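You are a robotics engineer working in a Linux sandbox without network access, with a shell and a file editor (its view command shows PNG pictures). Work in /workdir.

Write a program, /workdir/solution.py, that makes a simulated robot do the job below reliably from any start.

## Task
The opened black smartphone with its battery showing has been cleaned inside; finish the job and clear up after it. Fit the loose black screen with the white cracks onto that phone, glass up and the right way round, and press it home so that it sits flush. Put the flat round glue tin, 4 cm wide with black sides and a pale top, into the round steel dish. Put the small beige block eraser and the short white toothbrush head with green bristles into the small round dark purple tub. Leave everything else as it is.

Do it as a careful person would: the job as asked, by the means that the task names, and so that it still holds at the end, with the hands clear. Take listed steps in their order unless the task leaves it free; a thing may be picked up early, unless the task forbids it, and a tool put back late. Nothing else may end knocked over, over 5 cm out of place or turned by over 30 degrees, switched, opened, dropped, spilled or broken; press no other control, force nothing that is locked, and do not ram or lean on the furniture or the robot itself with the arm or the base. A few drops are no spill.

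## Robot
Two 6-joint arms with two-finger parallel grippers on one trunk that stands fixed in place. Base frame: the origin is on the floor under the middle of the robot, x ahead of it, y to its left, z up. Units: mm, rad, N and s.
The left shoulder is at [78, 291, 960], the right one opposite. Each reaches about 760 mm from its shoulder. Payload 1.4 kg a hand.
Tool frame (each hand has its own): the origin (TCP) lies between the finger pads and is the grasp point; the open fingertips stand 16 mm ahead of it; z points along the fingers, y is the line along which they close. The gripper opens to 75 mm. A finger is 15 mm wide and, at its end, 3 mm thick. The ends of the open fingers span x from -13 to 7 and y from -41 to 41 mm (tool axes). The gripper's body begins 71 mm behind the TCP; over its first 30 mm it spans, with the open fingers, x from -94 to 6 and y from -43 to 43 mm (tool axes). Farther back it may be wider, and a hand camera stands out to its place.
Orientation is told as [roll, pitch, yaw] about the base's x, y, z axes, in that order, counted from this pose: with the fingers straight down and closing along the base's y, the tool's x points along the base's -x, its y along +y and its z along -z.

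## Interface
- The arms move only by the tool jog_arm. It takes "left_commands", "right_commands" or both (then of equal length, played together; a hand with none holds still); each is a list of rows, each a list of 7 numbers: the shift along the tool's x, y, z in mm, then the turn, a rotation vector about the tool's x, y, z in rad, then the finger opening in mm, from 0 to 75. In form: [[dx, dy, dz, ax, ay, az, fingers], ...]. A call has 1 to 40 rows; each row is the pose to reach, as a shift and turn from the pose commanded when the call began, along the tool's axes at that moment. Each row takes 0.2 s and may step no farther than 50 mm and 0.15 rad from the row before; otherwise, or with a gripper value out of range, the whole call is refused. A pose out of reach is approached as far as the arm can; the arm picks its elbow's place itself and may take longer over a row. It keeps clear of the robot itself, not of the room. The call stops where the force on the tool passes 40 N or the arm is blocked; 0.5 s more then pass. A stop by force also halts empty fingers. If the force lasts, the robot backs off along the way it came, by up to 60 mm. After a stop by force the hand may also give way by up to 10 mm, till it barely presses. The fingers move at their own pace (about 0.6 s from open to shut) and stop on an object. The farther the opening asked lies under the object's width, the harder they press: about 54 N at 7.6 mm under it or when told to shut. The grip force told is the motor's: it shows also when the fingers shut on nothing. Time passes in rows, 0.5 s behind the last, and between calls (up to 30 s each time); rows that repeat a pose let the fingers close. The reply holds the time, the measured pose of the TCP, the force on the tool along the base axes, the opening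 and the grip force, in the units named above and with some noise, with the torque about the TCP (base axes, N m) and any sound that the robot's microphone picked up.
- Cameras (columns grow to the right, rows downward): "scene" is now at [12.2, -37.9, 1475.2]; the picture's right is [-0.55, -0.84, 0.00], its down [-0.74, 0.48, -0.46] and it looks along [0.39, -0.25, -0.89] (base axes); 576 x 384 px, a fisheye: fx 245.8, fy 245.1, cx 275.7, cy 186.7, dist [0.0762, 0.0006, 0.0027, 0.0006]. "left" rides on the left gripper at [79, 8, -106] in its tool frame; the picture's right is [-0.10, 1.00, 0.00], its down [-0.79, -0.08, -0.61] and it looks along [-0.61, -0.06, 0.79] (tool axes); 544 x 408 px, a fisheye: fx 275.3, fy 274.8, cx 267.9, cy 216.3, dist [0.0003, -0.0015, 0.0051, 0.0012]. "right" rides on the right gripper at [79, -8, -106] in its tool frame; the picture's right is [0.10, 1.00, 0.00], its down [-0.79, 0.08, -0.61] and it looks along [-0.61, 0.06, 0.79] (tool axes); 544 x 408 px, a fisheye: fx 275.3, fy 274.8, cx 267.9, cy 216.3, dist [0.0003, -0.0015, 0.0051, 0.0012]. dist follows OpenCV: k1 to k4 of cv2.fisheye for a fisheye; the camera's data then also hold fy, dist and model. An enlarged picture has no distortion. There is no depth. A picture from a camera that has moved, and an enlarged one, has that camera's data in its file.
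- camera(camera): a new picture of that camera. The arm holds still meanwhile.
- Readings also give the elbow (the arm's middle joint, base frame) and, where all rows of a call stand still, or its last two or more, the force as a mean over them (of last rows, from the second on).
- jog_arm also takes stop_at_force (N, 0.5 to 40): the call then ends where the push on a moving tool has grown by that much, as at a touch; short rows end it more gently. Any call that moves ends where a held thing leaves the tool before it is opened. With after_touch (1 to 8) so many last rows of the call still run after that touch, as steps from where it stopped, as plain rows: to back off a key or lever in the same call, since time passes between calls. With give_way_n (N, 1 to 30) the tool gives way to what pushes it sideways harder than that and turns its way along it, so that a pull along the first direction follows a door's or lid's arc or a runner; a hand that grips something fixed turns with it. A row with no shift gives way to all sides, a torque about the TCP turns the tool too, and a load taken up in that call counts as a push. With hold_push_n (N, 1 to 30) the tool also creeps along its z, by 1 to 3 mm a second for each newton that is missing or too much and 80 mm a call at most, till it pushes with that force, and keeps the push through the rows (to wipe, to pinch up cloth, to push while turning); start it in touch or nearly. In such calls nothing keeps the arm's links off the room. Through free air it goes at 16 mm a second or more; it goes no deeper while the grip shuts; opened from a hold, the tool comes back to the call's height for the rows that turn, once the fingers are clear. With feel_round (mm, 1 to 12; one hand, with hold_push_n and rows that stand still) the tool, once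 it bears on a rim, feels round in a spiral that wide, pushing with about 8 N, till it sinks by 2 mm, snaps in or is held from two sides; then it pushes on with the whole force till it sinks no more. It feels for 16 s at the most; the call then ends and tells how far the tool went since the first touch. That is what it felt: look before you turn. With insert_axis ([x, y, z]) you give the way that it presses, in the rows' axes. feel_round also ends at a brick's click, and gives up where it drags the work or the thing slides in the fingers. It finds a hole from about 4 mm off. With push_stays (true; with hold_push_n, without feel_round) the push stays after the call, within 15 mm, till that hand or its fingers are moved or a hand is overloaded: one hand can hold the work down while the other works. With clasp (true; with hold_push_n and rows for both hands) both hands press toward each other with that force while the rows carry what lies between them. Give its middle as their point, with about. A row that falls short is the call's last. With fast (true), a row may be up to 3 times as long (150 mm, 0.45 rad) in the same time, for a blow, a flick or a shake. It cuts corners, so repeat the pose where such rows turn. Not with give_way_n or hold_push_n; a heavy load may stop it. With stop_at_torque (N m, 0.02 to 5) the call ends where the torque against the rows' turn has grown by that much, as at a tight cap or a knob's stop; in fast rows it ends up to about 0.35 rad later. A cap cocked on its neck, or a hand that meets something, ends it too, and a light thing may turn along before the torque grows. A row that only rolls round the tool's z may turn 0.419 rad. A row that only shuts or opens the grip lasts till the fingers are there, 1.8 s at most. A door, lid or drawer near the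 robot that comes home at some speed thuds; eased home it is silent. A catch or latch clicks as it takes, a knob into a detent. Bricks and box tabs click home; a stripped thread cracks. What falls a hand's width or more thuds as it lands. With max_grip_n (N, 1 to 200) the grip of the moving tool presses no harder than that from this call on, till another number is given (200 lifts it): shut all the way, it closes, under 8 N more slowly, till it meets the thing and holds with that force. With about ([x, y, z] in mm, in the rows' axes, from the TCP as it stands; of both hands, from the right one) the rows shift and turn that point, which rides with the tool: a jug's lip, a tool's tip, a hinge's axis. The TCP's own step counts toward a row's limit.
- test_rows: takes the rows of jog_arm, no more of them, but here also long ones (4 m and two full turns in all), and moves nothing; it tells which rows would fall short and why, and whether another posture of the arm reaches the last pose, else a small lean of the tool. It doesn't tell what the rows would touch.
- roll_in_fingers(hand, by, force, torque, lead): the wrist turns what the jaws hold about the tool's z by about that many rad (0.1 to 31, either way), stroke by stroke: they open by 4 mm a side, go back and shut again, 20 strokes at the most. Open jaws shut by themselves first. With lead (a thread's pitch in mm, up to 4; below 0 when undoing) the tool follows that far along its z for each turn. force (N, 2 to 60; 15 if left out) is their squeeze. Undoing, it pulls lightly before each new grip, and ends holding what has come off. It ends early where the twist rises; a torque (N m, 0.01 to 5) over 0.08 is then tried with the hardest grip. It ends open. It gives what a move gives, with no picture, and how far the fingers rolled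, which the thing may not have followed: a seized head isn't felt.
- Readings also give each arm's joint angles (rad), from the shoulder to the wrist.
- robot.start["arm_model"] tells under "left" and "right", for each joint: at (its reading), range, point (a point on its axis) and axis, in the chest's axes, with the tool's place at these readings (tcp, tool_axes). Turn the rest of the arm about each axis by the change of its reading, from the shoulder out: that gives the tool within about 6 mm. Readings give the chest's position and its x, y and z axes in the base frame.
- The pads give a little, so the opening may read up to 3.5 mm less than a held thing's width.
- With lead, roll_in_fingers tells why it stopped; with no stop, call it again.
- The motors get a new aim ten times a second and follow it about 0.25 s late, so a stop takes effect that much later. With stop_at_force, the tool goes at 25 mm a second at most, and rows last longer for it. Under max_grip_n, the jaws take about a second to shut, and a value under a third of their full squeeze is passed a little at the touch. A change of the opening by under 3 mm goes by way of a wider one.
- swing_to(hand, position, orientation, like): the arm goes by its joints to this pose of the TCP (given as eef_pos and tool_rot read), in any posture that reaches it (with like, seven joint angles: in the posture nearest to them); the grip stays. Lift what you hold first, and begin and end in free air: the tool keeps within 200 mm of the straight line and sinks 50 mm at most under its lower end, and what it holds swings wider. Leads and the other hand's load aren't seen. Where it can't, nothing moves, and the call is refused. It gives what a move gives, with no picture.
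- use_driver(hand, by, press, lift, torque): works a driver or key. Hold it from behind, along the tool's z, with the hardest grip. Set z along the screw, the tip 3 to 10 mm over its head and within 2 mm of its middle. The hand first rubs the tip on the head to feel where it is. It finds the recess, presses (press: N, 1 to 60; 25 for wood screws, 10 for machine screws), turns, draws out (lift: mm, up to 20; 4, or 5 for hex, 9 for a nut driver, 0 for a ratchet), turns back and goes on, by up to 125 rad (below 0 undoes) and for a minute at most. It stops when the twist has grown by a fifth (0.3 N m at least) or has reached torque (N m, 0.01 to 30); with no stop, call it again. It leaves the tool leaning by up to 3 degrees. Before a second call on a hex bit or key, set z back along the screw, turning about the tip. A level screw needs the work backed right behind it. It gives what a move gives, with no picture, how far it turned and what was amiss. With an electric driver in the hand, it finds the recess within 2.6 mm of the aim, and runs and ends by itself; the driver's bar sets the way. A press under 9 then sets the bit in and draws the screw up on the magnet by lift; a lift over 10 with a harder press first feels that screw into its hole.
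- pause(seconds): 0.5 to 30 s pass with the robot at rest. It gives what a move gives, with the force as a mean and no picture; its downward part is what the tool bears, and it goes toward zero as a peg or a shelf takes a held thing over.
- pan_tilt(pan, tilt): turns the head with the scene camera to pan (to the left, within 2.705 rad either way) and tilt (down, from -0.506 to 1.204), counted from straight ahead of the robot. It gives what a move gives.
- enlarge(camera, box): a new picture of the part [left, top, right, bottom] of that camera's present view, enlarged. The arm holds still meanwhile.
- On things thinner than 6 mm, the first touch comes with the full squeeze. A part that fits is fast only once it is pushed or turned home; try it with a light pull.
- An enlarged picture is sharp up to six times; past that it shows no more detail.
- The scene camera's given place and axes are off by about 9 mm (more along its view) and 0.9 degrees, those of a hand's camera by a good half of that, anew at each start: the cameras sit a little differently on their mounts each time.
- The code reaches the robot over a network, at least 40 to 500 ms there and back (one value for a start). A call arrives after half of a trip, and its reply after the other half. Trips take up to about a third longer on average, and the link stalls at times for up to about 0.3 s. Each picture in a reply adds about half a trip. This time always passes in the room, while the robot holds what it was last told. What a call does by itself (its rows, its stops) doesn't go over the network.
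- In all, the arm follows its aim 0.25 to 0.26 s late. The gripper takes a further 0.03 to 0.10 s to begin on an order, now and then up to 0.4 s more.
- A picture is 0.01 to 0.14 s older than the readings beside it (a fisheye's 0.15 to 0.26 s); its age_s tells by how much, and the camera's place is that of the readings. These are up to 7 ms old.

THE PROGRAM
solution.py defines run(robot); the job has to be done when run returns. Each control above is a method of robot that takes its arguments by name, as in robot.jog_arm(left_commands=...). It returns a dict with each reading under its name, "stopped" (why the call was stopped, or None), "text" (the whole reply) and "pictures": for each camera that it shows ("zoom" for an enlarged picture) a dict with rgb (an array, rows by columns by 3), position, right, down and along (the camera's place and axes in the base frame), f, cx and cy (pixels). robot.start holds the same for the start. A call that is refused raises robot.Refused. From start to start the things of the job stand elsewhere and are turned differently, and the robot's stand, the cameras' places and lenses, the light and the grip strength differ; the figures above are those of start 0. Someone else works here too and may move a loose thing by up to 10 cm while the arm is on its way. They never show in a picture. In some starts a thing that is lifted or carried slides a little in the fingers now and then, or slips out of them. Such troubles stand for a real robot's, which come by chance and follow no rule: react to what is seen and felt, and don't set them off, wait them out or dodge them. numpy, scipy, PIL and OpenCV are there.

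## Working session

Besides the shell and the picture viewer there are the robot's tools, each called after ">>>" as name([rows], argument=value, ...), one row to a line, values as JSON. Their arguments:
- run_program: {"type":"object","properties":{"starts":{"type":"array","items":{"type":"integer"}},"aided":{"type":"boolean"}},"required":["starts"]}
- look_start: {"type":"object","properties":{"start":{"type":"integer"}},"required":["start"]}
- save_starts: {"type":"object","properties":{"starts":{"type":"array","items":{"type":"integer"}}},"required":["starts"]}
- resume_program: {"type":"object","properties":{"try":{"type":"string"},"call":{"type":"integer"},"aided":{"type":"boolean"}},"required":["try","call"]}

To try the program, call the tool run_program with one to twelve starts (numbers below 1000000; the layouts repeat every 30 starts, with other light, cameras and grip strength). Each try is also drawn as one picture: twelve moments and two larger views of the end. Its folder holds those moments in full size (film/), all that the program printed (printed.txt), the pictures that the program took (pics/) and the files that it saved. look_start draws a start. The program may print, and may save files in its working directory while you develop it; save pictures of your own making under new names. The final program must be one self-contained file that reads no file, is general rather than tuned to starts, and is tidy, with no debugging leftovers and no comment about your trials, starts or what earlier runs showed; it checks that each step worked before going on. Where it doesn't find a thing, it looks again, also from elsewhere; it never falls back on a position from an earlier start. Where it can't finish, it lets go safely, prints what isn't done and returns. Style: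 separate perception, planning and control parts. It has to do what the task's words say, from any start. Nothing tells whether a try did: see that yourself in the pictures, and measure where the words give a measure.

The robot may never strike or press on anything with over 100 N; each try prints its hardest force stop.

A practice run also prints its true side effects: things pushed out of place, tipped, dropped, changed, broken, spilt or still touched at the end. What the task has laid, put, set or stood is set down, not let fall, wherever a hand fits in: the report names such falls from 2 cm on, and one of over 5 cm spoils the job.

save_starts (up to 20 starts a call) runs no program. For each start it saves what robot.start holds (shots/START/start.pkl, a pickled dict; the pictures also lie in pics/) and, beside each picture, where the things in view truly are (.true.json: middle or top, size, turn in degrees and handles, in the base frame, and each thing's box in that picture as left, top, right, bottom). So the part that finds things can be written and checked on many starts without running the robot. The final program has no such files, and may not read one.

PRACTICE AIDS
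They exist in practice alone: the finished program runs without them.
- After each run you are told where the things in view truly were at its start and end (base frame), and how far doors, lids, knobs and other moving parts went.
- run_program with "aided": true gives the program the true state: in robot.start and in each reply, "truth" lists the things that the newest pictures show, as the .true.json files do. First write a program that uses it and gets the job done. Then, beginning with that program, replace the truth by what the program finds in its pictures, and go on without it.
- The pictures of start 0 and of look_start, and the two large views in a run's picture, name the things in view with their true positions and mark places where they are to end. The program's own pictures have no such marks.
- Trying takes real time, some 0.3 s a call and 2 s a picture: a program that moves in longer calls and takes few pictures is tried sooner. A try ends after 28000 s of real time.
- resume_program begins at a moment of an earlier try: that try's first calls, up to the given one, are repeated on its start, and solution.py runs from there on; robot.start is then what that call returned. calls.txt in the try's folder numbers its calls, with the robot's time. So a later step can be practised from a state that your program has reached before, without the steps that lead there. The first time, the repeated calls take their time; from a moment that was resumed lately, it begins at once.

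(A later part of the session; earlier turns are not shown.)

```bash
cd /workdir && cp v/final_latest.py solution.py && cat parts/p0_geom.py parts/p1_view.py parts/p2_outline.py parts/p3_locate.py
```

```text
"""Fits a cracked screen onto an opened phone, then puts a glue tin, an eraser and a brush head away.

Perception maps the bench with the head's camera, and places the hands' cameras on that map.
Planning chooses an arm, a grip and a clear way for each thing.
Control moves the soft arms by sight, checks every step, and starts a step over where it went wrong.
Lengths are in mm, angles in rad, and poses are 4 x 4 matrices.
"""

import copy
import itertools
from dataclasses import dataclass

import cv2
import numpy as np
from scipy.ndimage import gaussian_filter1d, map_coordinates
from scipy.optimize import least_squares, linprog
from scipy.spatial.transform import Rotation


# ======================================================================
# Geometry
# ======================================================================

DOWN = np.diag([-1.0, 1.0, -1.0])


def pose(rotation=None, position=(0, 0, 0)):
    result = np.eye(4)
    if rotation is not None:
        result[:3, :3] = rotation
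    result[:3, 3] = position
    return result


def inverse(frame):
    return pose(frame[:3, :3].T, -frame[:3, :3].T @ frame[:3, 3])


def turn(vector):
    return cv2.Rodrigues(np.asarray(vector, float))[0]


def turn_vector(rotation):
    return Rotation.from_matrix(rotation).as_rotvec()


def step(six):
    """The pose made of a shift (first three numbers) and a rotation vector."""
    return pose(turn(six[3:]), six[:3])


def apply(frame, points):
    return np.asarray(points, float) @ frame[:3, :3].T + frame[:3, 3]


def level(x, y, z, yaw=0.0):
    return pose(turn([0, 0, yaw]), (x, y, z))


def raised(frame, height):
    return pose(frame[:3, :3], frame[:3, 3] + [0, 0, height])


def slid(frame, eye, z):
    """A pose moved along the line of sight from an eye to the height z."""
    return pose(frame[:3, :3], eye + (frame[:3, 3] - eye) * (z - eye[2]) / (frame[2, 3] - eye[2]))


def apart(a, b):
    """How far apart two poses are in the plan."""
    return float(np.linalg.norm(a[:2, 3] - b[:2, 3]))


def distance(a, b):
    """How far apart two poses are, in mm; a turn counts as the sweep of a long lever."""
    return max(np.linalg.norm(b[:3, 3] - a[:3, 3]), 250 * np.linalg.norm(turn_vector(b[:3, :3] @ a[:3, :3].T)))


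def between(a, b, part):
    spin = turn_vector(b[:3, :3] @ a[:3, :3].T)
    return pose(turn(spin * part) @ a[:3, :3], a[:3, 3] + (b[:3, 3] - a[:3, 3]) * part)


def yaw_of(frame):
    return float(np.arctan2(frame[1, 0], frame[0, 0]))


def wrap(angle, period=2 * np.pi):
    return (angle + period / 2) % period - period / 2


def heading(angle):
    return np.array([np.cos(angle), np.sin(angle), 0.0])


def pointing(yaw, tilt=0.0, lean=0.0):
    """Tool axes: fingers down, tilted forward about the closing line, leant sideways, then yawed."""
    return turn([0, 0, yaw]) @ turn([lean, 0, 0]) @ turn([0, -tilt, 0]) @ DOWN


# ======================================================================
# Perception: cameras
# ======================================================================

class View:
    """A picture with its lens and the camera's pose."""

    def __init__(self, picture):
        self.rgb = np.asarray(picture["rgb"], np.uint8)
        self.focal = np.array([picture["f"], picture.get("fy", picture["f"])], float)
        self.dist = picture.get("dist") if picture.get("model") == "fisheye" else None
        self.centre = np.array([picture["cx"], picture["cy"]], float) - (0 if self.dist is None else 0.5)
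        axes = np.array([picture["right"], picture["down"], picture["along"]], float).T
        self.pose = pose(Rotation.from_matrix(axes).as_matrix(), picture["position"])
        self.usable = np.ones(self.rgb.shape[:2], np.uint8)

    def counted_from(self, frame):
        """The same view, with its pose told in the axes of another pose."""
        view = copy.copy(self)
        view.pose = inverse(frame) @ self.pose
        return view

    def _bend(self, angle):
        return 1 + sum(k * angle ** (2 * i + 2) for i, k in enumerate(self.dist))

    def pixels(self, local):
        """Pixels of points given in the camera's own axes."""
        if self.dist is None:
            flat = local[..., :2] / np.maximum(local[..., 2:], 1e-3)
        else:
            radius = np.maximum(np.hypot(local[..., 0], local[..., 1]), 1e-9)
            angle = np.arctan2(radius, local[..., 2])
            flat = local[..., :2] * (angle * self._bend(angle) / radius)[..., None]
        return flat * self.focal + self.centre

    def project(self, points):
        return self.pixels(apply(inverse(self.pose), points))

    def rays(self, pixels):
        """Unit directions of pixels in the camera's own axes."""
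        flat = (np.asarray(pixels, float) - self.centre) / self.focal
        radius = np.maximum(np.linalg.norm(flat, axis=-1, keepdims=True), 1e-9)
        if self.dist is None:
            angle = np.arctan(radius)
        else:
            angle = radius
            for _ in range(12):
                angle = radius / self._bend(angle)
        return np.concatenate([flat / radius * np.sin(angle), np.cos(angle)], axis=-1)

    def on_plane(self, pixels, z):
        rays = self.rays(pixels) @ self.pose[:3, :3].T
        return self.pose[:3, 3] + rays * ((z - self.pose[2, 3]) / rays[..., 2])[..., None]

    def sees(self, pixels):
        height, width = self.usable.shape
        u, v = np.round(np.clip(pixels, -1, 1e4)).astype(int).T
        inside = (u > 0) & (u < width - 1) & (v > 0) & (v < height - 1)
        return inside & (self.usable[np.clip(v, 0, height - 1), np.clip(u, 0, width - 1)] > 0)

    def colours(self, pixels):
        where = [pixels[..., 1], pixels[..., 0]]
        return np.stack([map_coordinates(self.rgb[..., c], where, order=1, mode="nearest", output=float)
                         for c in range(3)], axis=-1)


class Plan:
    """The bench as seen from straight above: views laid out on the level plane at height z."""

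    def __init__(self, views, centre, half, z, grain):
        self.z, self.grain = z, grain
        half = np.broadcast_to(half, 2)
        self.origin = np.asarray(centre[:2], float) - half
        columns, rows = np.round(2 * half / grain).astype(int)
        self.points = self.places(np.stack(np.meshgrid(np.arange(columns), np.arange(rows)), axis=-1))
        total, weights = np.zeros((rows, columns, 3), np.float32), np.zeros((rows, columns), np.float32)
        for view in views:
            pixels = view.project(self.points).astype(np.float32)
            inside = cv2.distanceTransform(np.pad(view.usable, 1), cv2.DIST_L2, 3)[1:-1, 1:-1]
            weight = cv2.remap(np.clip(inside - 2, 0, 25), pixels, None, cv2.INTER_LINEAR)
            span = np.median(np.linalg.norm(np.diff(pixels, axis=1), axis=2)[weight[:, 1:] > 0]) if weight[:, 1:].any() else 0
            rgb = cv2.GaussianBlur(view.rgb, (0, 0), 0.4 * span) if span > 1.3 else view.rgb
            total += cv2.remap(rgb, pixels, None, cv2.INTER_LINEAR) * weight[..., None]
            weights += weight
        self.seen = weights > 0
        self.rgb = total / np.maximum(weights, 1e-6)[..., None]

    def places(self, cells):
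        flat = self.origin + np.asarray(cells, float) * self.grain
        return np.concatenate([flat, np.full(flat.shape[:-1] + (1,), self.z)], axis=-1)

    def cells(self, points):
        return (np.asarray(points, float)[..., :2] - self.origin) / self.grain


# ======================================================================
# Perception: fitting known outlines to edges
# ======================================================================

class Outline:
    """Points along a thing's visible edges, with the way along and the way out at each."""

    def __init__(self, points, along, outward):
        self.points, self.along, self.outward = (np.asarray(a, float) for a in (points, along, outward))

    @classmethod
    def polyline(cls, corners, outward, spacing=1.5):
        points, along = [], []
        for a, b in zip(np.asarray(corners, float), np.asarray(corners, float)[1:]):
            count = max(1, int(np.linalg.norm(b - a) / spacing))
            points += [a + (b - a) * (i + 0.5) / count for i in range(count)]
            along += [(b - a) / np.linalg.norm(b - a)] * count
        return cls(points, along, [outward] * len(points))

    @classmethod
    def ellipse(cls, length, width, count=96):
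        angle = np.linspace(0, 2 * np.pi, count, endpoint=False)
        c, s, zero = np.cos(angle), np.sin(angle), np.zeros(count)
        return cls(np.c_[c * length / 2, s * width / 2, zero], np.c_[-s, c, zero], np.c_[c, s, zero])

    @classmethod
    def rectangle(cls, length, width, corner):
        """A rectangle with rounded corners."""
        a, b = length / 2, width / 2
        arcs = cls.ellipse(2 * corner, 2 * corner, 64)
        arcs.points += np.sign(arcs.outward + 1e-9) * [a - corner, b - corner, 0]
        parts = [arcs]
        for sign in (1, -1):
            parts.append(cls.polyline([(corner - a, sign * b, 0), (a - corner, sign * b, 0)], (0, sign, 0), 2.0))
            parts.append(cls.polyline([(sign * a, corner - b, 0), (sign * a, b - corner, 0)], (sign, 0, 0), 1.0))
        return cls.joined(parts)

    @classmethod
    def joined(cls, parts):
        return cls(*(np.vstack([getattr(p, name) for p in parts]) for name in ("points", "along", "outward")))

    def where(self, keep):
        return Outline(self.points[keep], self.along[keep], self.outward[keep])


@dataclass
class Edges:
    """What a view shows near each point of an outline."""

    pixels: np.ndarray
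    normals: np.ndarray
    scale: np.ndarray     # pixels to a mm, along the normal
    noise: np.ndarray     # in pixels
    seen: np.ndarray
    found: np.ndarray


def find_edges(view, outline, frame, reach, outside):
    """Seeks the edge within reach mm of an outline at a pose; outside rates colours higher beyond the thing."""
    spot = view.project(apply(frame, outline.points))
    along = view.project(apply(frame, outline.points + 0.2 * outline.along)) - spot
    along /= np.linalg.norm(along, axis=1, keepdims=True) + 1e-9
    normal = along[:, ::-1] * [1, -1]
    scale = 5 * np.sum(normal * (view.project(apply(frame, outline.points + 0.2 * outline.outward)) - spot), axis=1)
    normal *= np.where(scale < 0, -1, 1)[:, None]
    reach = max(2.0, reach * view.focal[0] / np.linalg.norm(apply(frame, outline.points) - view.pose[:3, 3], axis=1).mean())
    offsets = np.arange(-reach - 3, reach + 3.01, 0.5)
    lines = spot[:, None] + offsets[:, None] * normal[:, None]
    colours = np.mean([view.colours(lines + side * along[:, None]) for side in (-1.2, 0, 1.2)], axis=0)
    slope = gaussian_filter1d(outside(colours), 2.0, axis=1, order=1)
    nearness = np.where(np.abs(offsets) <= reach, 1 - 0.5 * (offsets / reach) ** 2, 0)
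    best = np.clip(np.argmax(slope * nearness, axis=1), 1, len(offsets) - 2)
    rows = np.arange(len(best))
    before, peak, after = slope[rows, best - 1], slope[rows, best], slope[rows, best + 1]
    shift = np.clip(0.5 * (before - after) / np.minimum(before - 2 * peak + after, -1e-6), -1, 1)
    edge = spot + (offsets[best] + 0.5 * shift)[:, None] * normal
    seen = view.sees(spot) & view.sees(edge)
    return Edges(edge, normal, np.abs(scale), np.full(len(edge), max(0.4, 0.1 * reach)), seen, seen & (peak > 1.5))


def robust_fit(misses, change, spread):
    """Refines the numbers that make misses, counted in their own errors, small; wild ones hardly count."""
    for _ in range(4):
        weight = 1 / (3 * (1 + (misses(change) / 2) ** 2))
        change = least_squares(lambda x: np.r_[misses(x) * weight, x / spread], change, x_scale=spread, max_nfev=3).x
    return change


def fit_outline(sightings, frame, spread, reaches, outside):
    """Moves a thing's pose till its outline lies on the edges in (view, outline) pairs.

    spread says how far the pose may be off, as a shift and turn in the thing's own axes;
    reaches are the search widths in mm. Returns the pose and the share of the outline found.
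    """
    change, share = np.zeros(6), 0.0
    for reach in reaches:
        edges = [find_edges(view, outline, frame @ step(change), reach, outside) for view, outline in sightings]
        noise = np.concatenate([edge.noise[edge.found] for edge in edges])
        if len(noise) < 12:
            return frame, 0.0

        def misses(six):
            return np.concatenate([
                np.sum((view.project(apply(frame @ step(six), outline.points)) - edge.pixels) * edge.normals, axis=1)[edge.found]
                for (view, outline), edge in zip(sightings, edges)])

        change = robust_fit(lambda six: misses(six) / noise, change, np.asarray(spread, float))
        share = float(np.sum(np.abs(misses(change)) < 1.2) / sum(edge.seen.sum() for edge in edges))
    return frame @ step(change), share


def brightness(colours):
    return colours.mean(axis=-1)


def cyanness(colours):
    return (colours[..., 1] + colours[..., 2]) / 2 - colours[..., 0]


# ======================================================================
# Perception: where a hand truly is
# ======================================================================

MAT = 763.0
CLUTTER = MAT + 4.0

# Silhouette of a finger in the tool's axes: (x, z) along the back edge of its
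# pad, and (thickness, z) along the outer edge of its front.
FINGER_BACK = [(-4.8, 16), (-12.7, 8), (-22.5, -5), (-32.0, -20), (-42.0, -35)]
FINGER_SIDE = [(2.9, 14), (7.6, -12.9), (12.5, -25), (20.8, -45)]
FINGER_FRONT, FINGER_END, FINGER_BEVEL = 7.0, 16.0, 0.45


def finger_outline(opening):
    parts = []
    for side in (1, -1):
        pad = side * (opening / 2 + FINGER_BEVEL)
        back = [(FINGER_FRONT - 2, pad, FINGER_END)] + [(x, pad, z) for x, z in FINGER_BACK]
        outer = [(FINGER_FRONT, side * (opening / 2 + y), z) for y, z in FINGER_SIDE]
        end = [(FINGER_FRONT - 1.05, side * (opening / 2 + y), FINGER_END) for y in (0.3, 2.2)]
        parts += [Outline.polyline(back, (0, -side, 0)), Outline.polyline(outer, (0, side, 0)),
                  Outline.polyline(end, (0, 0, 1), 0.3)]
    return Outline.joined(parts)


def blank(view, points, margin=4):
    """Marks the hull of points, given in the camera's axes, as not showing the bench."""
    edges = np.vstack([np.linspace(a, b, 6) for a in points for b in points])
    if view.dist is None:
        edges = edges[edges[:, 2] > 8]
    hull = cv2.convexHull(np.clip(view.pixels(edges), -5000, 5000).astype(np.int32))
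    cv2.fillConvexPoly(view.usable, hull, 0)
    cv2.polylines(view.usable, [hull], True, 0, max(1, int(margin * view.focal[0] / 140)))


def blank_gripper(view, mount, opening):
    """Blanks the fingers and the gripper's body in a hand camera's view; mount is the camera in the tool."""
    solids = [[(x, y, z) for x in (-94, 6) for y in (-75, 75) for z in (-68, -90)]]
    for side in (1, -1):
        for thickness, low, back, high in ((3, 16, -24, -13), (8, -13, -80, -70)):
            wide = 8 if high > -20 else 32
            solids.append([(x, side * (opening / 2 + y), low) for x in (7, -13 if low > 0 else -28) for y in (0, thickness)]
                          + [(x, side * (opening / 2 + y), high) for x in (7, back - 4) for y in (0, wide)])
    for solid in solids:
        blank(view, apply(inverse(mount), solid))
    if view.dist is not None:
        height, width = view.usable.shape
        u, v = np.meshgrid(np.arange(width), np.arange(height))
        view.usable[np.hypot(u - view.centre[0], v - view.centre[1]) > view.focal[0]] = 0


def flattened(plan):
    """A plan's colours with slow changes of light taken out."""
    seen = plan.seen.astype(np.float32)
    root = np.sqrt(plan.rgb + 4) * seen[..., None]
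    mean = cv2.GaussianBlur(root, (0, 0), 6 / plan.grain) / (cv2.GaussianBlur(seen, (0, 0), 6 / plan.grain) + 1e-4)[..., None]
    return cv2.GaussianBlur((root - mean) * seen[..., None], (0, 0), 0.7)


class BenchMap:
    """The head camera's plan of the bench, against which hand cameras find their true pose."""

    GRAIN = 0.7

    def __init__(self, views, centre, half):
        self.eye = views[0].pose[:3, 3]
        self.plan = Plan(views, centre, half, CLUTTER, self.GRAIN)
        self.detail = flattened(self.plan)

    def _matches(self, view, reach, patch, count):
        """Pairs of a pixel in the view and the place on the map that looks the same."""
        ahead = view.pose[:3, 3] + 0.4 * (view.pose[2, 3] - MAT) * view.pose[:3, 2]
        local = Plan([view], ahead, min(260, 130 + 0.6 * (view.pose[2, 3] - MAT)), CLUTTER, self.GRAIN)
        detail = flattened(local)
        half, reach = int(patch / self.GRAIN), int(reach / self.GRAIN) + 1
        clear = cv2.erode(local.seen.astype(np.uint8), np.ones((2 * half + 3,) * 2, np.uint8), borderValue=0)
        corners = cv2.goodFeaturesToTrack(detail.sum(axis=2), count, 0.002, 0.8 * half, mask=clear, blockSize=half)
        pixels, places = [], []
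        for u, v in np.zeros((0, 2), int) if corners is None else corners.reshape(-1, 2).astype(int):
            place = local.places((u, v))
            a, b = np.round(self.plan.cells(place)).astype(int)
            left, top = max(a - half - reach, 0), max(b - half - reach, 0)
            window = self.detail[top:max(b + half + reach + 1, 0), left:max(a + half + reach + 1, 0)]
            if min(window.shape[:2]) < 2 * half + 4:
                continue
            score = cv2.matchTemplate(window, detail[v - half:v + half + 1, u - half:u + half + 1], cv2.TM_CCOEFF_NORMED)
            j, i = np.unravel_index(np.argmax(score), score.shape)
            if score[j, i] < 0.55 or not (0 < i < score.shape[1] - 1 and 0 < j < score.shape[0] - 1):
                continue
            near = score[j - 1:j + 2, i - 1:i + 2]
            slope = np.array([near[1, 2] - near[1, 0], near[2, 1] - near[0, 1]]) / 2
            twist = (near[2, 2] - near[2, 0] - near[0, 2] + near[0, 0]) / 4
            bend = np.array([[near[1, 2] - 2 * near[1, 1] + near[1, 0], twist],
                             [twist, near[2, 1] - 2 * near[1, 1] + near[0, 1]]])
            if np.linalg.eigvalsh(bend)[1] > -0.004:
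                continue
            cell = np.array([left + i + half, top + j + half]) - np.clip(np.linalg.solve(bend, slope), -1, 1)
            pixels.append(view.project(place))
            places.append(self.plan.places(cell))
        return np.array(pixels).reshape(-1, 2), np.array(places).reshape(-1, 3)

    def _misses(self, camera, rays, places):
        """How far matches miss across their line of parallax, and the height that explains the rest."""
        rays = rays @ camera[:3, :3].T
        slopes = rays[:, :2] / rays[:, 2:]
        miss = camera[:2, 3] + slopes * (CLUTTER - camera[2, 3]) - places[:, :2]
        parallax = (places[:, :2] - self.eye[:2]) / (CLUTTER - self.eye[2]) - slopes
        size = np.linalg.norm(parallax, axis=1) + 1e-6
        across = (miss[:, 0] * parallax[:, 1] - miss[:, 1] * parallax[:, 0]) / size
        return across, np.sum(miss * parallax, axis=1) / size, size

    def locate(self, view, rough):
        """The true pose of a hand's view, or None where too few matches agree; rough allows for large errors."""
        view, start = copy.copy(view), view.pose
        spread = np.array([20, 20, 10, 0.06, 0.06, 0.06] if rough else [4, 4, 3, 0.015, 0.015, 0.015])
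        for reach, patch, noise in ((70 if rough else 18, 16, 2.0), (9, 10, 0.7), (6, 7, 0.3)):
            pixels, places = self._matches(view, reach, patch, 120 if reach > 10 else 300)
            if reach > 10 and len(pixels) >= 8:
                seen = view.on_plane(pixels, CLUTTER)[:, :2].copy()
                keep = cv2.estimateAffine2D(seen, places[:, :2].copy(), ransacReprojThreshold=5.0)[1].ravel() > 0
                pixels, places = pixels[keep], places[keep]
            if len(pixels) < 8:
                return None
            rays = view.rays(pixels)

            def scaled(change):
                across, along, size = self._misses(start @ step(change), rays, places)
                return np.r_[across / noise, along / np.hypot(noise, 2.5 * size), change / spread]

            guess = inverse(start) @ view.pose
            fit = least_squares(scaled, np.r_[guess[:3, 3], turn_vector(guess[:3, :3])], x_scale=spread, loss="soft_l1")
            fit = least_squares(scaled, fit.x, x_scale=spread, loss="cauchy")
            view.pose = start @ step(fit.x)
        agreeing = np.sum(np.abs(fit.fun[:-6]).reshape(2, -1).max(axis=0) < 2)
        SAY('locate', agreeing, six(inverse(start) @ view.pose))  #dbg
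        return view.pose if agreeing >= 60 else None
```

```bash
cd /workdir && cat parts/p4_find.py
```

```text
# ======================================================================
# Perception: finding the things of the job
# ======================================================================

PHONE_SIZE, PHONE_TOP = (157.8, 72.35), MAT + 7
SCREEN_SIZE, SCREEN_TOP = (155.8, 70.2), MAT + 3.3
TIN_WIDTH, TIN_LID, TIN_HEIGHT = 42.0, 38.5, 11.0
TUB_RADIUS, TUB_FLOOR, TUB_RIM = 33.0, MAT + 5, MAT + 34
DISH_RADIUS, DISH_FLOOR, DISH_RIM = 74.5, MAT + 21, MAT + 49
ERASER_WIDTH, ERASER_HEIGHT = 24.0, 9.0
BRUSH_LENGTH, BRUSH_NECK = 63.0, 7.0
HOLDERS = {"tin": "dish", "eraser": "tub", "brush": "tub"}
RADII = {"dish": DISH_RADIUS, "tub": TUB_RADIUS}

SLABS = (SCREEN_SIZE, 9.0), (PHONE_SIZE, 10.0)
SLAB_OUTLINES = SCREEN_OUTLINE, PHONE_OUTLINE = [Outline.rectangle(*size, corner) for size, corner in SLABS]
SLIDING, TUMBLING = np.array([8, 8, 1e-3, 1e-5, 1e-5, 1e-5]), np.array([8, 8, 8, 0.2, 0.2, 1e-5])


def ramp(values, low, high):
    return np.clip((values - low) / (high - low), 0, 1).astype(np.float32)


def disc_kernel(size):
    return cv2.getStructuringElement(cv2.MORPH_ELLIPSE, (size, size))


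def colour_cast(views):
    """The colour of grey things and the brightness of the mat in some views."""
    pixels = np.vstack([view.rgb[::3, ::3][view.usable[::3, ::3] > 0] for view in views]).astype(float)
    high, low = pixels.max(axis=1), pixels.min(axis=1)
    grey = pixels[(high - low < 0.22 * high) & (high > 45) & (high < 240)]
    tint = np.median(grey / grey.mean(axis=1, keepdims=True), axis=0) if len(grey) > 200 else np.ones(3)
    mat = pixels[pixels[:, 0] < 0.55 * pixels[:, 1], 1]
    return tint * (np.percentile(mat, 65) if len(mat) > 200 else 150.0)


class Tones(Plan):
    """A plan that tells, from 0 to 1, how much each spot looks like each material."""

    def __init__(self, views, centre, half, z, grain):
        super().__init__(views, centre, half, z, grain)
        rgb = self.rgb / colour_cast(views)
        red, green, blue = np.moveaxis(rgb / (rgb.max(axis=2, keepdims=True) + 0.12), 2, 0)
        self.value = rgb.mean(axis=2).astype(np.float32)
        self.bench = ramp(blue - red, 0.2, 0.38)
        self.dark = ramp(self.value, 0.55, 0.35)
        self.pale = ramp(self.value, 0.65, 0.9) * ramp(blue - red, 0.25, 0.12)
        self.purple = ramp((red + blue) / 2 - green, 0.02, 0.07) * self.dark
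        self.green = ramp(green - np.maximum(red, blue), 0.01, 0.09)
        self.orange = ramp(red - blue, 0.25, 0.4) * ramp(red - green, 0.08, 0.18)
        yellow = (red + green) / 2 - blue
        self.beige = (ramp(yellow, 0.02, 0.06) * ramp(yellow, 0.34, 0.24) * ramp(np.abs(red - green), 0.13, 0.07)
                      * ramp(self.value, 0.25, 0.4))
        self.glare = ramp(self.rgb[..., 1], 220, 240) * (1 - self.bench)
        fine = np.log(self.value + 0.15)
        self.busy = ramp(np.abs(cv2.GaussianBlur(fine, (0, 0), 0.6 / grain) - cv2.GaussianBlur(fine, (0, 0), 1.8 / grain)), 0.02, 0.06)

    def mean(self, tone, shape, frame):
        """The mean of a tone over a shape that lies at a pose."""
        local = apply(inverse(frame), self.points)
        inside = shape(local[..., 0], local[..., 1]) & self.seen
        return float(tone[inside].mean()) if inside.any() else 0.0

    def search(self, parts, size, yaws=(0.0,), count=1):
        """The poses at which most of each (tone, shape) part shows that tone, best first, with their scores."""
        steps = np.arange(-int(size / self.grain), int(size / self.grain) + 1) * self.grain
        x, y = np.meshgrid(steps, steps)
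        seen = self.seen.astype(np.float32)
        tones = [tone * seen + 0.4 * (1 - seen) for tone, _ in parts]
        best, best_yaw = np.zeros(seen.shape, np.float32), np.zeros(seen.shape)
        for yaw in yaws:
            score = 1.0
            for tone, (_, shape) in zip(tones, parts):
                kernel = shape(x * np.cos(yaw) + y * np.sin(yaw), y * np.cos(yaw) - x * np.sin(yaw)).astype(np.float32)
                score = score * cv2.filter2D(tone, -1, kernel / kernel.sum(), borderType=cv2.BORDER_REPLICATE)
            best_yaw[score > best] = yaw
            best = np.maximum(best, score)
        found = []
        for _ in range(count):
            v, u = np.unravel_index(np.argmax(best), best.shape)
            found.append((level(*self.places((u, v)), best_yaw[v, u]), float(best[v, u])))
            cv2.circle(best, (int(u), int(v)), int(0.4 * size / self.grain), 0, -1)
        return found


def ring(inner, outer):
    return lambda x, y: (np.hypot(x, y) >= inner) & (np.hypot(x, y) <= outer)


def arc(inner, outer, quarter):
    return lambda x, y: ring(inner, outer)(x, y) & (np.abs(wrap(np.arctan2(y, x) - quarter * np.pi / 2)) <= np.pi / 4)


def patch(back, front, right, left):
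    return lambda x, y: (x >= back) & (x <= front) & (y >= right) & (y <= left)


def border(size, inner, outer):
    """A band along the edge of a rectangle with round corners; distances count outward."""
    def shape(x, y):
        distance = box_distance(x, y, size[0] - 18, size[1] - 18) - 9
        return (distance >= inner) & (distance <= outer)
    return shape


def box_distance(x, y, length, width):
    x, y = np.abs(x) - length / 2, np.abs(y) - width / 2
    return np.hypot(np.maximum(x, 0), np.maximum(y, 0)) + np.minimum(np.maximum(x, y), 0)


def corners(frame, size):
    return apply(frame, [(a * size[0] / 2, b * size[1] / 2, 0) for a in (-1, 1) for b in (-1, 1)])


def laid_flat(frame, z):
    return level(*frame[:2, 3], z, yaw_of(frame))


def slab_kind(views, frame):
    """Tells the opened phone from the cracked screen, and turns the pose so that x points to its top end."""
    tones = Tones(views, frame[:3, 3], 90, frame[2, 3], 0.6)
    if tones.mean(tones.bench, border(SCREEN_SIZE, -5, -2), frame) > 0.22:
        return None, frame
    flipped = frame @ level(0, 0, 0, np.pi)
    left, right = (tones.mean(tones.busy, patch(-62, 62, 6, 28), f) for f in (frame, flipped))
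    if min(left, right) > 0.3:
        low, high = (tones.mean(tones.orange, patch(-75, -50, -32, 32), f) for f in (frame, flipped))
        return "phone" if max(low, high) > 0.02 else None, frame if low > high else flipped
    cracked = max(left, right) > max(0.1, 6 * min(left, right))
    return "screen" if cracked else None, frame if left > right else flipped


def far_sides(outline, frame, views):
    """The part of a phone's outline whose side wall is turned away from the cameras."""
    eye = apply(inverse(frame), views[0].pose[:3, 3])
    return outline.where(outline.outward @ eye < 0.25 * eye[2])


def find_slabs(views, centre, half, height_error=2.0):
    """The opened phone and the cracked screen, by name, as far as they show."""
    tones = Tones(views, centre, half, PHONE_TOP - 2, 1.5)
    parts = [(1 - tones.bench, border(SCREEN_SIZE, -4, 0)), (1 - tones.bench, border(SCREEN_SIZE, -40, -4)),
             (tones.bench, border(SCREEN_SIZE, 1, 5))]
    found = {}
    for frame, score in tones.search(parts, 92, np.radians(np.arange(0, 180, 3)), 5):
        kind, frame = slab_kind(views, frame)
        if kind is None or kind in found or score < 0.35:
            continue
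        outline = far_sides(PHONE_OUTLINE if kind == "phone" else SCREEN_OUTLINE, frame, views)
        frame, share = fit_outline([(view, outline) for view in views], frame,
                                   np.array([5, 5, height_error, 0.004, 0.004, 0.05]), (6, 3, 1.5, 1.5), cyanness)
        KEEP('slab', kind, score, share)  #dbg
        if share > 0.7:
            found[kind] = frame
    return found


def find_screen_on(views, phone):
    """The screen's rough pose where it covers some of the phone, or None."""
    tones = Tones(views, phone[:3, 3], 190, PHONE_TOP + 1, 1.5)
    under = border(PHONE_SIZE, -np.inf, 2)(*np.moveaxis(apply(inverse(phone), tones.points), 2, 0)[:2])
    parts = [(1 - tones.bench, border(SCREEN_SIZE, -4, 0)), (1 - tones.bench, border(SCREEN_SIZE, -40, -4)),
             (np.maximum(tones.bench, 0.9 * under).astype(np.float32), border(SCREEN_SIZE, 1, 5))]
    for frame, score in tones.search(parts, 92, np.radians(np.arange(0, 180, 3)), 4):
        kind, frame = slab_kind(views, frame)
        if kind == "screen" and score > 0.35:
            return frame
    return None


def beyond(frame, slab, eye, rays):
    """How far rays from an eye pass outside of the top face of the screen or the phone."""
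    (length, width), corner = slab
    eye, rays = apply(inverse(frame), eye), rays @ frame[:3, :3]
    x, y, _ = (eye - rays * eye[2] / rays[:, 2:]).T
    return box_distance(x, y, length - 2 * corner, width - 2 * corner) - corner


def fit_pair(views, frames, spreads, reaches):
    """Fits the poses of the screen and the phone to their joint silhouette, in views from one place.

    Returns the two poses, and for each the share of its own part of the silhouette that was found;
    that share is nought if its ends are missing.
    """
    change, eye = np.zeros(12), views[0].pose[:3, 3]
    moved = lambda twelve: [frames[0] @ step(twelve[:6]), frames[1] @ step(twelve[6:])]
    gaps = lambda twelve, rays: np.array([beyond(frame, slab, eye, rays) for frame, slab in zip(moved(twelve), SLABS)])
    for reach in reaches:
        edges = [(view, find_edges(view, outline, frame, reach, cyanness))
                 for frame, outline in zip(moved(change), SLAB_OUTLINES) for view in views]
        rays = np.vstack([view.rays(edge.pixels) @ view.pose[:3, :3].T for view, edge in edges])
        scale, noise, seen, found = (np.concatenate([getattr(edge, name) for _, edge in edges])
                                     for name in ("scale", "noise", "seen", "found"))
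        if found.sum() < 12:
            return frames, [0.0, 0.0]
        change = robust_fit(lambda x: gaps(x, rays[found]).min(axis=0) * (scale / noise)[found], change, np.ravel(spreads))
    owner = np.repeat([0, 1], [len(views) * len(outline.points) for outline in SLAB_OUTLINES])
    expected = np.vstack([apply(frame, outline.points) - eye for frame, outline in zip(moved(change), SLAB_OUTLINES) for _ in views])
    exposed = seen & (gaps(change, expected).max(axis=0) > 0.3) & (gaps(change, expected).min(axis=0) > -0.01)
    agrees = found & (np.abs(gaps(change, rays).min(axis=0)) * scale < 1.5)
    at_end = np.concatenate([np.abs(outline.outward[:, 0]) > 0.9 for outline in SLAB_OUTLINES for _ in views])
    share = lambda part: np.sum(agrees & part) / max(part.sum(), 12)
    parts = [exposed & (owner == i) for i in (0, 1)]
    return moved(change), [share(part) * ((part & at_end).sum() < 20 or share(part & at_end) > 0.3) for part in parts]


def lid_search(views, centre, half, z):
    """The best level pose for the tin's lid, a pale disc in a thin dark ring; its score; and the edges of pale blobs."""
    tones = Tones(views, centre, half, z, 0.8)
    brightest = cv2.dilate(cv2.GaussianBlur(tones.value, (0, 0), 0.8), np.ones((9, 9)))
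    shade = ramp(1 - tones.value / (brightest + 0.01), 0.15, 0.4)
    lid = ramp(tones.value, 0.5, 0.75) * (1 - tones.bench) * (1 - shade)
    parts = [(lid, ring(0, 13)), (lid, ring(14, 18))] + [(shade, arc(19.7, 21.1, k)) for k in range(4)]
    blobs = cv2.morphologyEx((lid > 0.5).astype(np.uint8), cv2.MORPH_OPEN, disc_kernel(15))
    edges = [tones.places(edge[::3, 0]) for edge in cv2.findContours(blobs, cv2.RETR_LIST, cv2.CHAIN_APPROX_NONE)[0]
             if 450 < cv2.contourArea(edge) * tones.grain ** 2 < 2400]
    return *tones.search(parts, 24)[0], edges


def disc_behind(eye, points, radius):
    """The pose of the disc whose edge, seen from an eye, passes through some points."""
    start = pose(None, points.mean(axis=0))
    slab = (2 * radius, 2 * radius), radius
    return start @ step(robust_fit(lambda six: 2 * beyond(start @ step(six), slab, eye, points - eye), np.zeros(6), TUMBLING))


def find_lid(views, centre, half, z):
    """The tin's lid, at the height z unless it is clearly slanted or raised."""
    eye, found = views[0].pose[:3, 3], []
    level_lid, _, edges = lid_search(views, centre, half, z)
    lid = [(view, Outline.ellipse(TIN_LID, TIN_LID, 64)) for view in views]
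    for frame in [level_lid] + [disc_behind(eye, edge, TIN_LID / 2 - 0.4) for edge in edges]:
        frame = fit_outline(lid, frame, TUMBLING, (3, 1.5, 1), lambda colours: -brightness(colours))[0]
        found.append((frame, lid_search([view.counted_from(frame) for view in views], (0, 0), 30, 0)[1]))
    frame, score = max(found, key=lambda option: option[1])
    if np.linalg.norm(frame[2, :2]) < 0.1:
        frame = pose(None, frame[:3, 3])
    lowest = z + TIN_WIDTH / 2 * np.linalg.norm(frame[2, :2])
    return slid(frame, eye, lowest) if frame[2, 3] < lowest + 0.035 * np.linalg.norm(frame[:3, 3] - eye) else frame, score


def find_underside(views, centre, half, z):
    """The bottom of a tin that lies upside down: a plain disc with an edge all round."""
    tones = Tones(views, centre, half, z, 0.8)
    fine = cv2.GaussianBlur(np.log(tones.rgb + 20), (0, 0), 0.7)
    edge = ramp(cv2.morphologyEx(fine, cv2.MORPH_GRADIENT, disc_kernel(3)).max(axis=2), 0.07, 0.18)
    plain = (1 - edge) * (1 - tones.bench)
    parts = [(plain, ring(0, 14)), (plain, ring(16, 18.5))] + [(edge, arc(20.4, 21.6, k)) for k in range(4)]
    return tones.search(parts, 24)[0]


def find_tin(views, centre, half, z):
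    """The middle of the tin's upper face."""
    frame, score = find_lid(views, centre, half, z)
    return (frame, score) if score > 0.3 else find_underside(views, centre, half, z)


def find_tub(views, centre, half, z):
    """The middle of the tub's rim."""
    tones = Tones(views, centre, half, z, 1.0)
    parts = [(tones.purple, ring(29, 32.5)), (1 - tones.purple, ring(33.5, 37)), (1 - tones.bench, ring(0, 29))]
    frame, score = tones.search(parts, 40)[0]
    rim = far_sides(Outline.ellipse(2 * TUB_RADIUS, 2 * TUB_RADIUS), frame, views)
    return fit_outline([(view, rim) for view in views], frame, SLIDING, (7, 3, 1.5), cyanness)[0], score


def find_dish(views, centre, half, z):
    """The middle of the dish's rim."""
    tones = Tones(views, centre, half, z, 1.0)
    steel = 1 - tones.bench
    parts = [(steel, ring(DISH_RADIUS - 7, DISH_RADIUS - 1)), (steel, ring(0, DISH_RADIUS - 7)),
             (1 - steel, ring(DISH_RADIUS + 1, DISH_RADIUS + 6)), (tones.busy, ring(DISH_RADIUS - 2, DISH_RADIUS + 1))]
    return tones.search(parts, DISH_RADIUS + 8)[0]


def find_eraser(views, centre, half, z):
    """The middle of the eraser's top: a beige blob that ends on all sides; near a known place it may be washed out."""
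    tones = Tones(views, centre, half, z, 0.8)
    beige = np.maximum(tones.beige, tones.glare) if np.max(half) < 50 else tones.beige
    disc = disc_kernel(13)
    solid = cv2.morphologyEx(cv2.GaussianBlur(beige, (0, 0), 0.8), cv2.MORPH_OPEN, disc)
    parts = [(solid, ring(0, 6)), (solid, ring(6, 10)), (0.5 + 0.5 * tones.bench, ring(15, 22))]
    frame, score = tones.search(parts + [(1 - solid, arc(17, 21, k)) for k in range(4)], 24)[0]
    lit = ramp(tones.value / (tones.mean(tones.value, ring(0, 5), frame) + 0.01), 0.65, 0.8)
    top = cv2.morphologyEx(np.minimum(solid, cv2.GaussianBlur(lit, (0, 0), 1.0)), cv2.MORPH_OPEN, disc)
    for _ in range(3):
        weight = (ramp(top, 0.2, 0.5) + 1e-6) * (np.linalg.norm(tones.points - frame[:3, 3], axis=-1) < 17)
        frame = pose(None, np.tensordot(weight, tones.points, 2) / weight.sum())
    KEEP('etop', np.dstack([tones.rgb, 255 * top]) if np.max(half) < 100 else None)  #dbg
    return frame, score


def find_brush(views, centre, half, z):
    """The middle of the brush; the pose's x runs from the neck's end to the bristles."""
    yaws = np.radians(np.arange(0, 360, 10))
    for grain in (1.2, 0.5):
        tones = Tones(views, centre, half, z, grain)
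        beside = lambda x, y: patch(-27, -2, 4.5, 8)(x, np.abs(y))
        parts = [(tones.pale, patch(-27, 3, -2.8, 2.8)), (1 - tones.pale, beside),
                 (tones.green, patch(9, 28, -6.5, 6.5)), (1 - tones.pale, patch(-35, -30, -3, 3))]
        frame, score = tones.search(parts, 38, yaws)[0]
        centre, half, yaws = frame[:3, 3], 45, yaw_of(frame) + np.radians(np.arange(-8, 9, 2))
    return frame, score


FINDERS = {"tin": (find_tin, MAT + TIN_HEIGHT, 0.3), "eraser": (find_eraser, MAT + ERASER_HEIGHT, 0.3),
           "brush": (find_brush, MAT + BRUSH_NECK / 2, 0.35), "tub": (find_tub, TUB_RIM, 0.25),
           "dish": (find_dish, DISH_RIM, 0.17)}


def find(name, views, centre, half, z=None):
    """The pose of a thing within half of centre, or None; z is the height to expect, if not its usual one."""
    finder, usual, least = FINDERS[name]
    frame, score = finder(views, centre, half, usual if z is None else z)
    KEEP('find', name, frame, score)  #dbg
    return frame if score > least else None


def triangulate(frame, eye, other, other_eye, noise):
    """Sets a sighting's height right by another one; noise is its error along the thing, across it and in height.

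    Returns the new pose, and by how many times their error the two sightings still differ.
    """
    slope, other_slope = ((f[:3, 3] - e) / (f[2, 3] - e[2]) for f, e in ((frame, eye), (other, other_eye)))
    shift = slid(other, other_eye, frame[2, 3])[:3, 3] - frame[:3, 3]
    parallax, gap = ((frame[:3, :3].T @ v)[:2] / noise[:2] for v in (slope - other_slope, shift))
    rise = np.clip(parallax @ gap / (parallax @ parallax + noise[2] ** -2), -3, 16)
    return slid(frame, eye, frame[2, 3] + rise), float(np.linalg.norm(gap - rise * parallax))


def bare(view, frame, radius):
    """The share of a disc round a pose that shows nothing but the mat."""
    tones = Tones([view], frame[:3, 3], radius + 4, frame[2, 3], 1.0)
    SAY('bare', round(tones.mean(tones.bench, ring(0, radius), frame), 2))  #dbg
    return tones.mean(tones.bench, ring(0, radius), frame)


def shows_inside(views, name, holder):
    """Whether a thing shows inside the dish or the tub whose rim is at the pose holder."""
    if name == "tin":
        tin = find("tin", views, holder[:3, 3], DISH_RADIUS, DISH_FLOOR + TIN_HEIGHT)
        return tin is not None and apart(tin, holder) < DISH_RADIUS - TIN_WIDTH / 2
    tones = Tones(views, holder[:3, 3], TUB_RADIUS + 4, holder[2, 3], 0.6)
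    tone, least = (tones.beige, 0.03) if name == "eraser" else (tones.green * ramp(tones.value, 0.15, 0.3), 0.01)
    share = tones.mean(cv2.morphologyEx(tone, cv2.MORPH_OPEN, np.ones((3, 3))), ring(0, TUB_RADIUS - 2), holder)
    KEEP('find', 'in_' + name, None, 10 * share)  #dbg
    return share > least


class Survey:
    """What the head's overview pictures, and any later looks from elsewhere, show of the bench."""

    CENTRE, HALF = (510, 0), (250, 330)

    def __init__(self, views):
        self.things, self.eyes, self.stowed = {}, {}, set()
        self.add(views)
        self.map = BenchMap(views, self.CENTRE, self.HALF)
        self.tones = Tones(views, self.CENTRE, self.HALF, CLUTTER, 1.0)

    def add(self, views):
        """Seeks the things that have not been found yet in views from one place."""
        self.newest = views
        eye, slabs = views[0].pose[:3, 3], find_slabs(views, self.CENTRE, self.HALF)
        levels = {"phone": PHONE_TOP, "screen": SCREEN_TOP if "phone" in slabs else PHONE_TOP + 2}
        found = {name: slid(frame, eye, levels[name]) for name, frame in slabs.items()}
        found.update({name: find(name, views, self.CENTRE, self.HALF) for name in FINDERS if name not in self.things})
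        for name, frame in found.items():
            if frame is not None and name not in self.things:
                self.things[name], self.eyes[name] = frame, eye
        self.stowed |= {name for name, holder in HOLDERS.items()
                        if holder in self.things and shows_inside(views, name, self.things[holder])}

    def lies_outside(self, name):
        """Whether a thing has been found on the bench, clear of its holder."""
        holder = HOLDERS[name]
        if name in self.stowed or not {name, holder} <= set(self.things):
            return False
        rim = self.things[holder]
        return apart(slid(self.things[name], self.eyes[name], rim[2, 3]), rim) > RADII[holder] - 5
```

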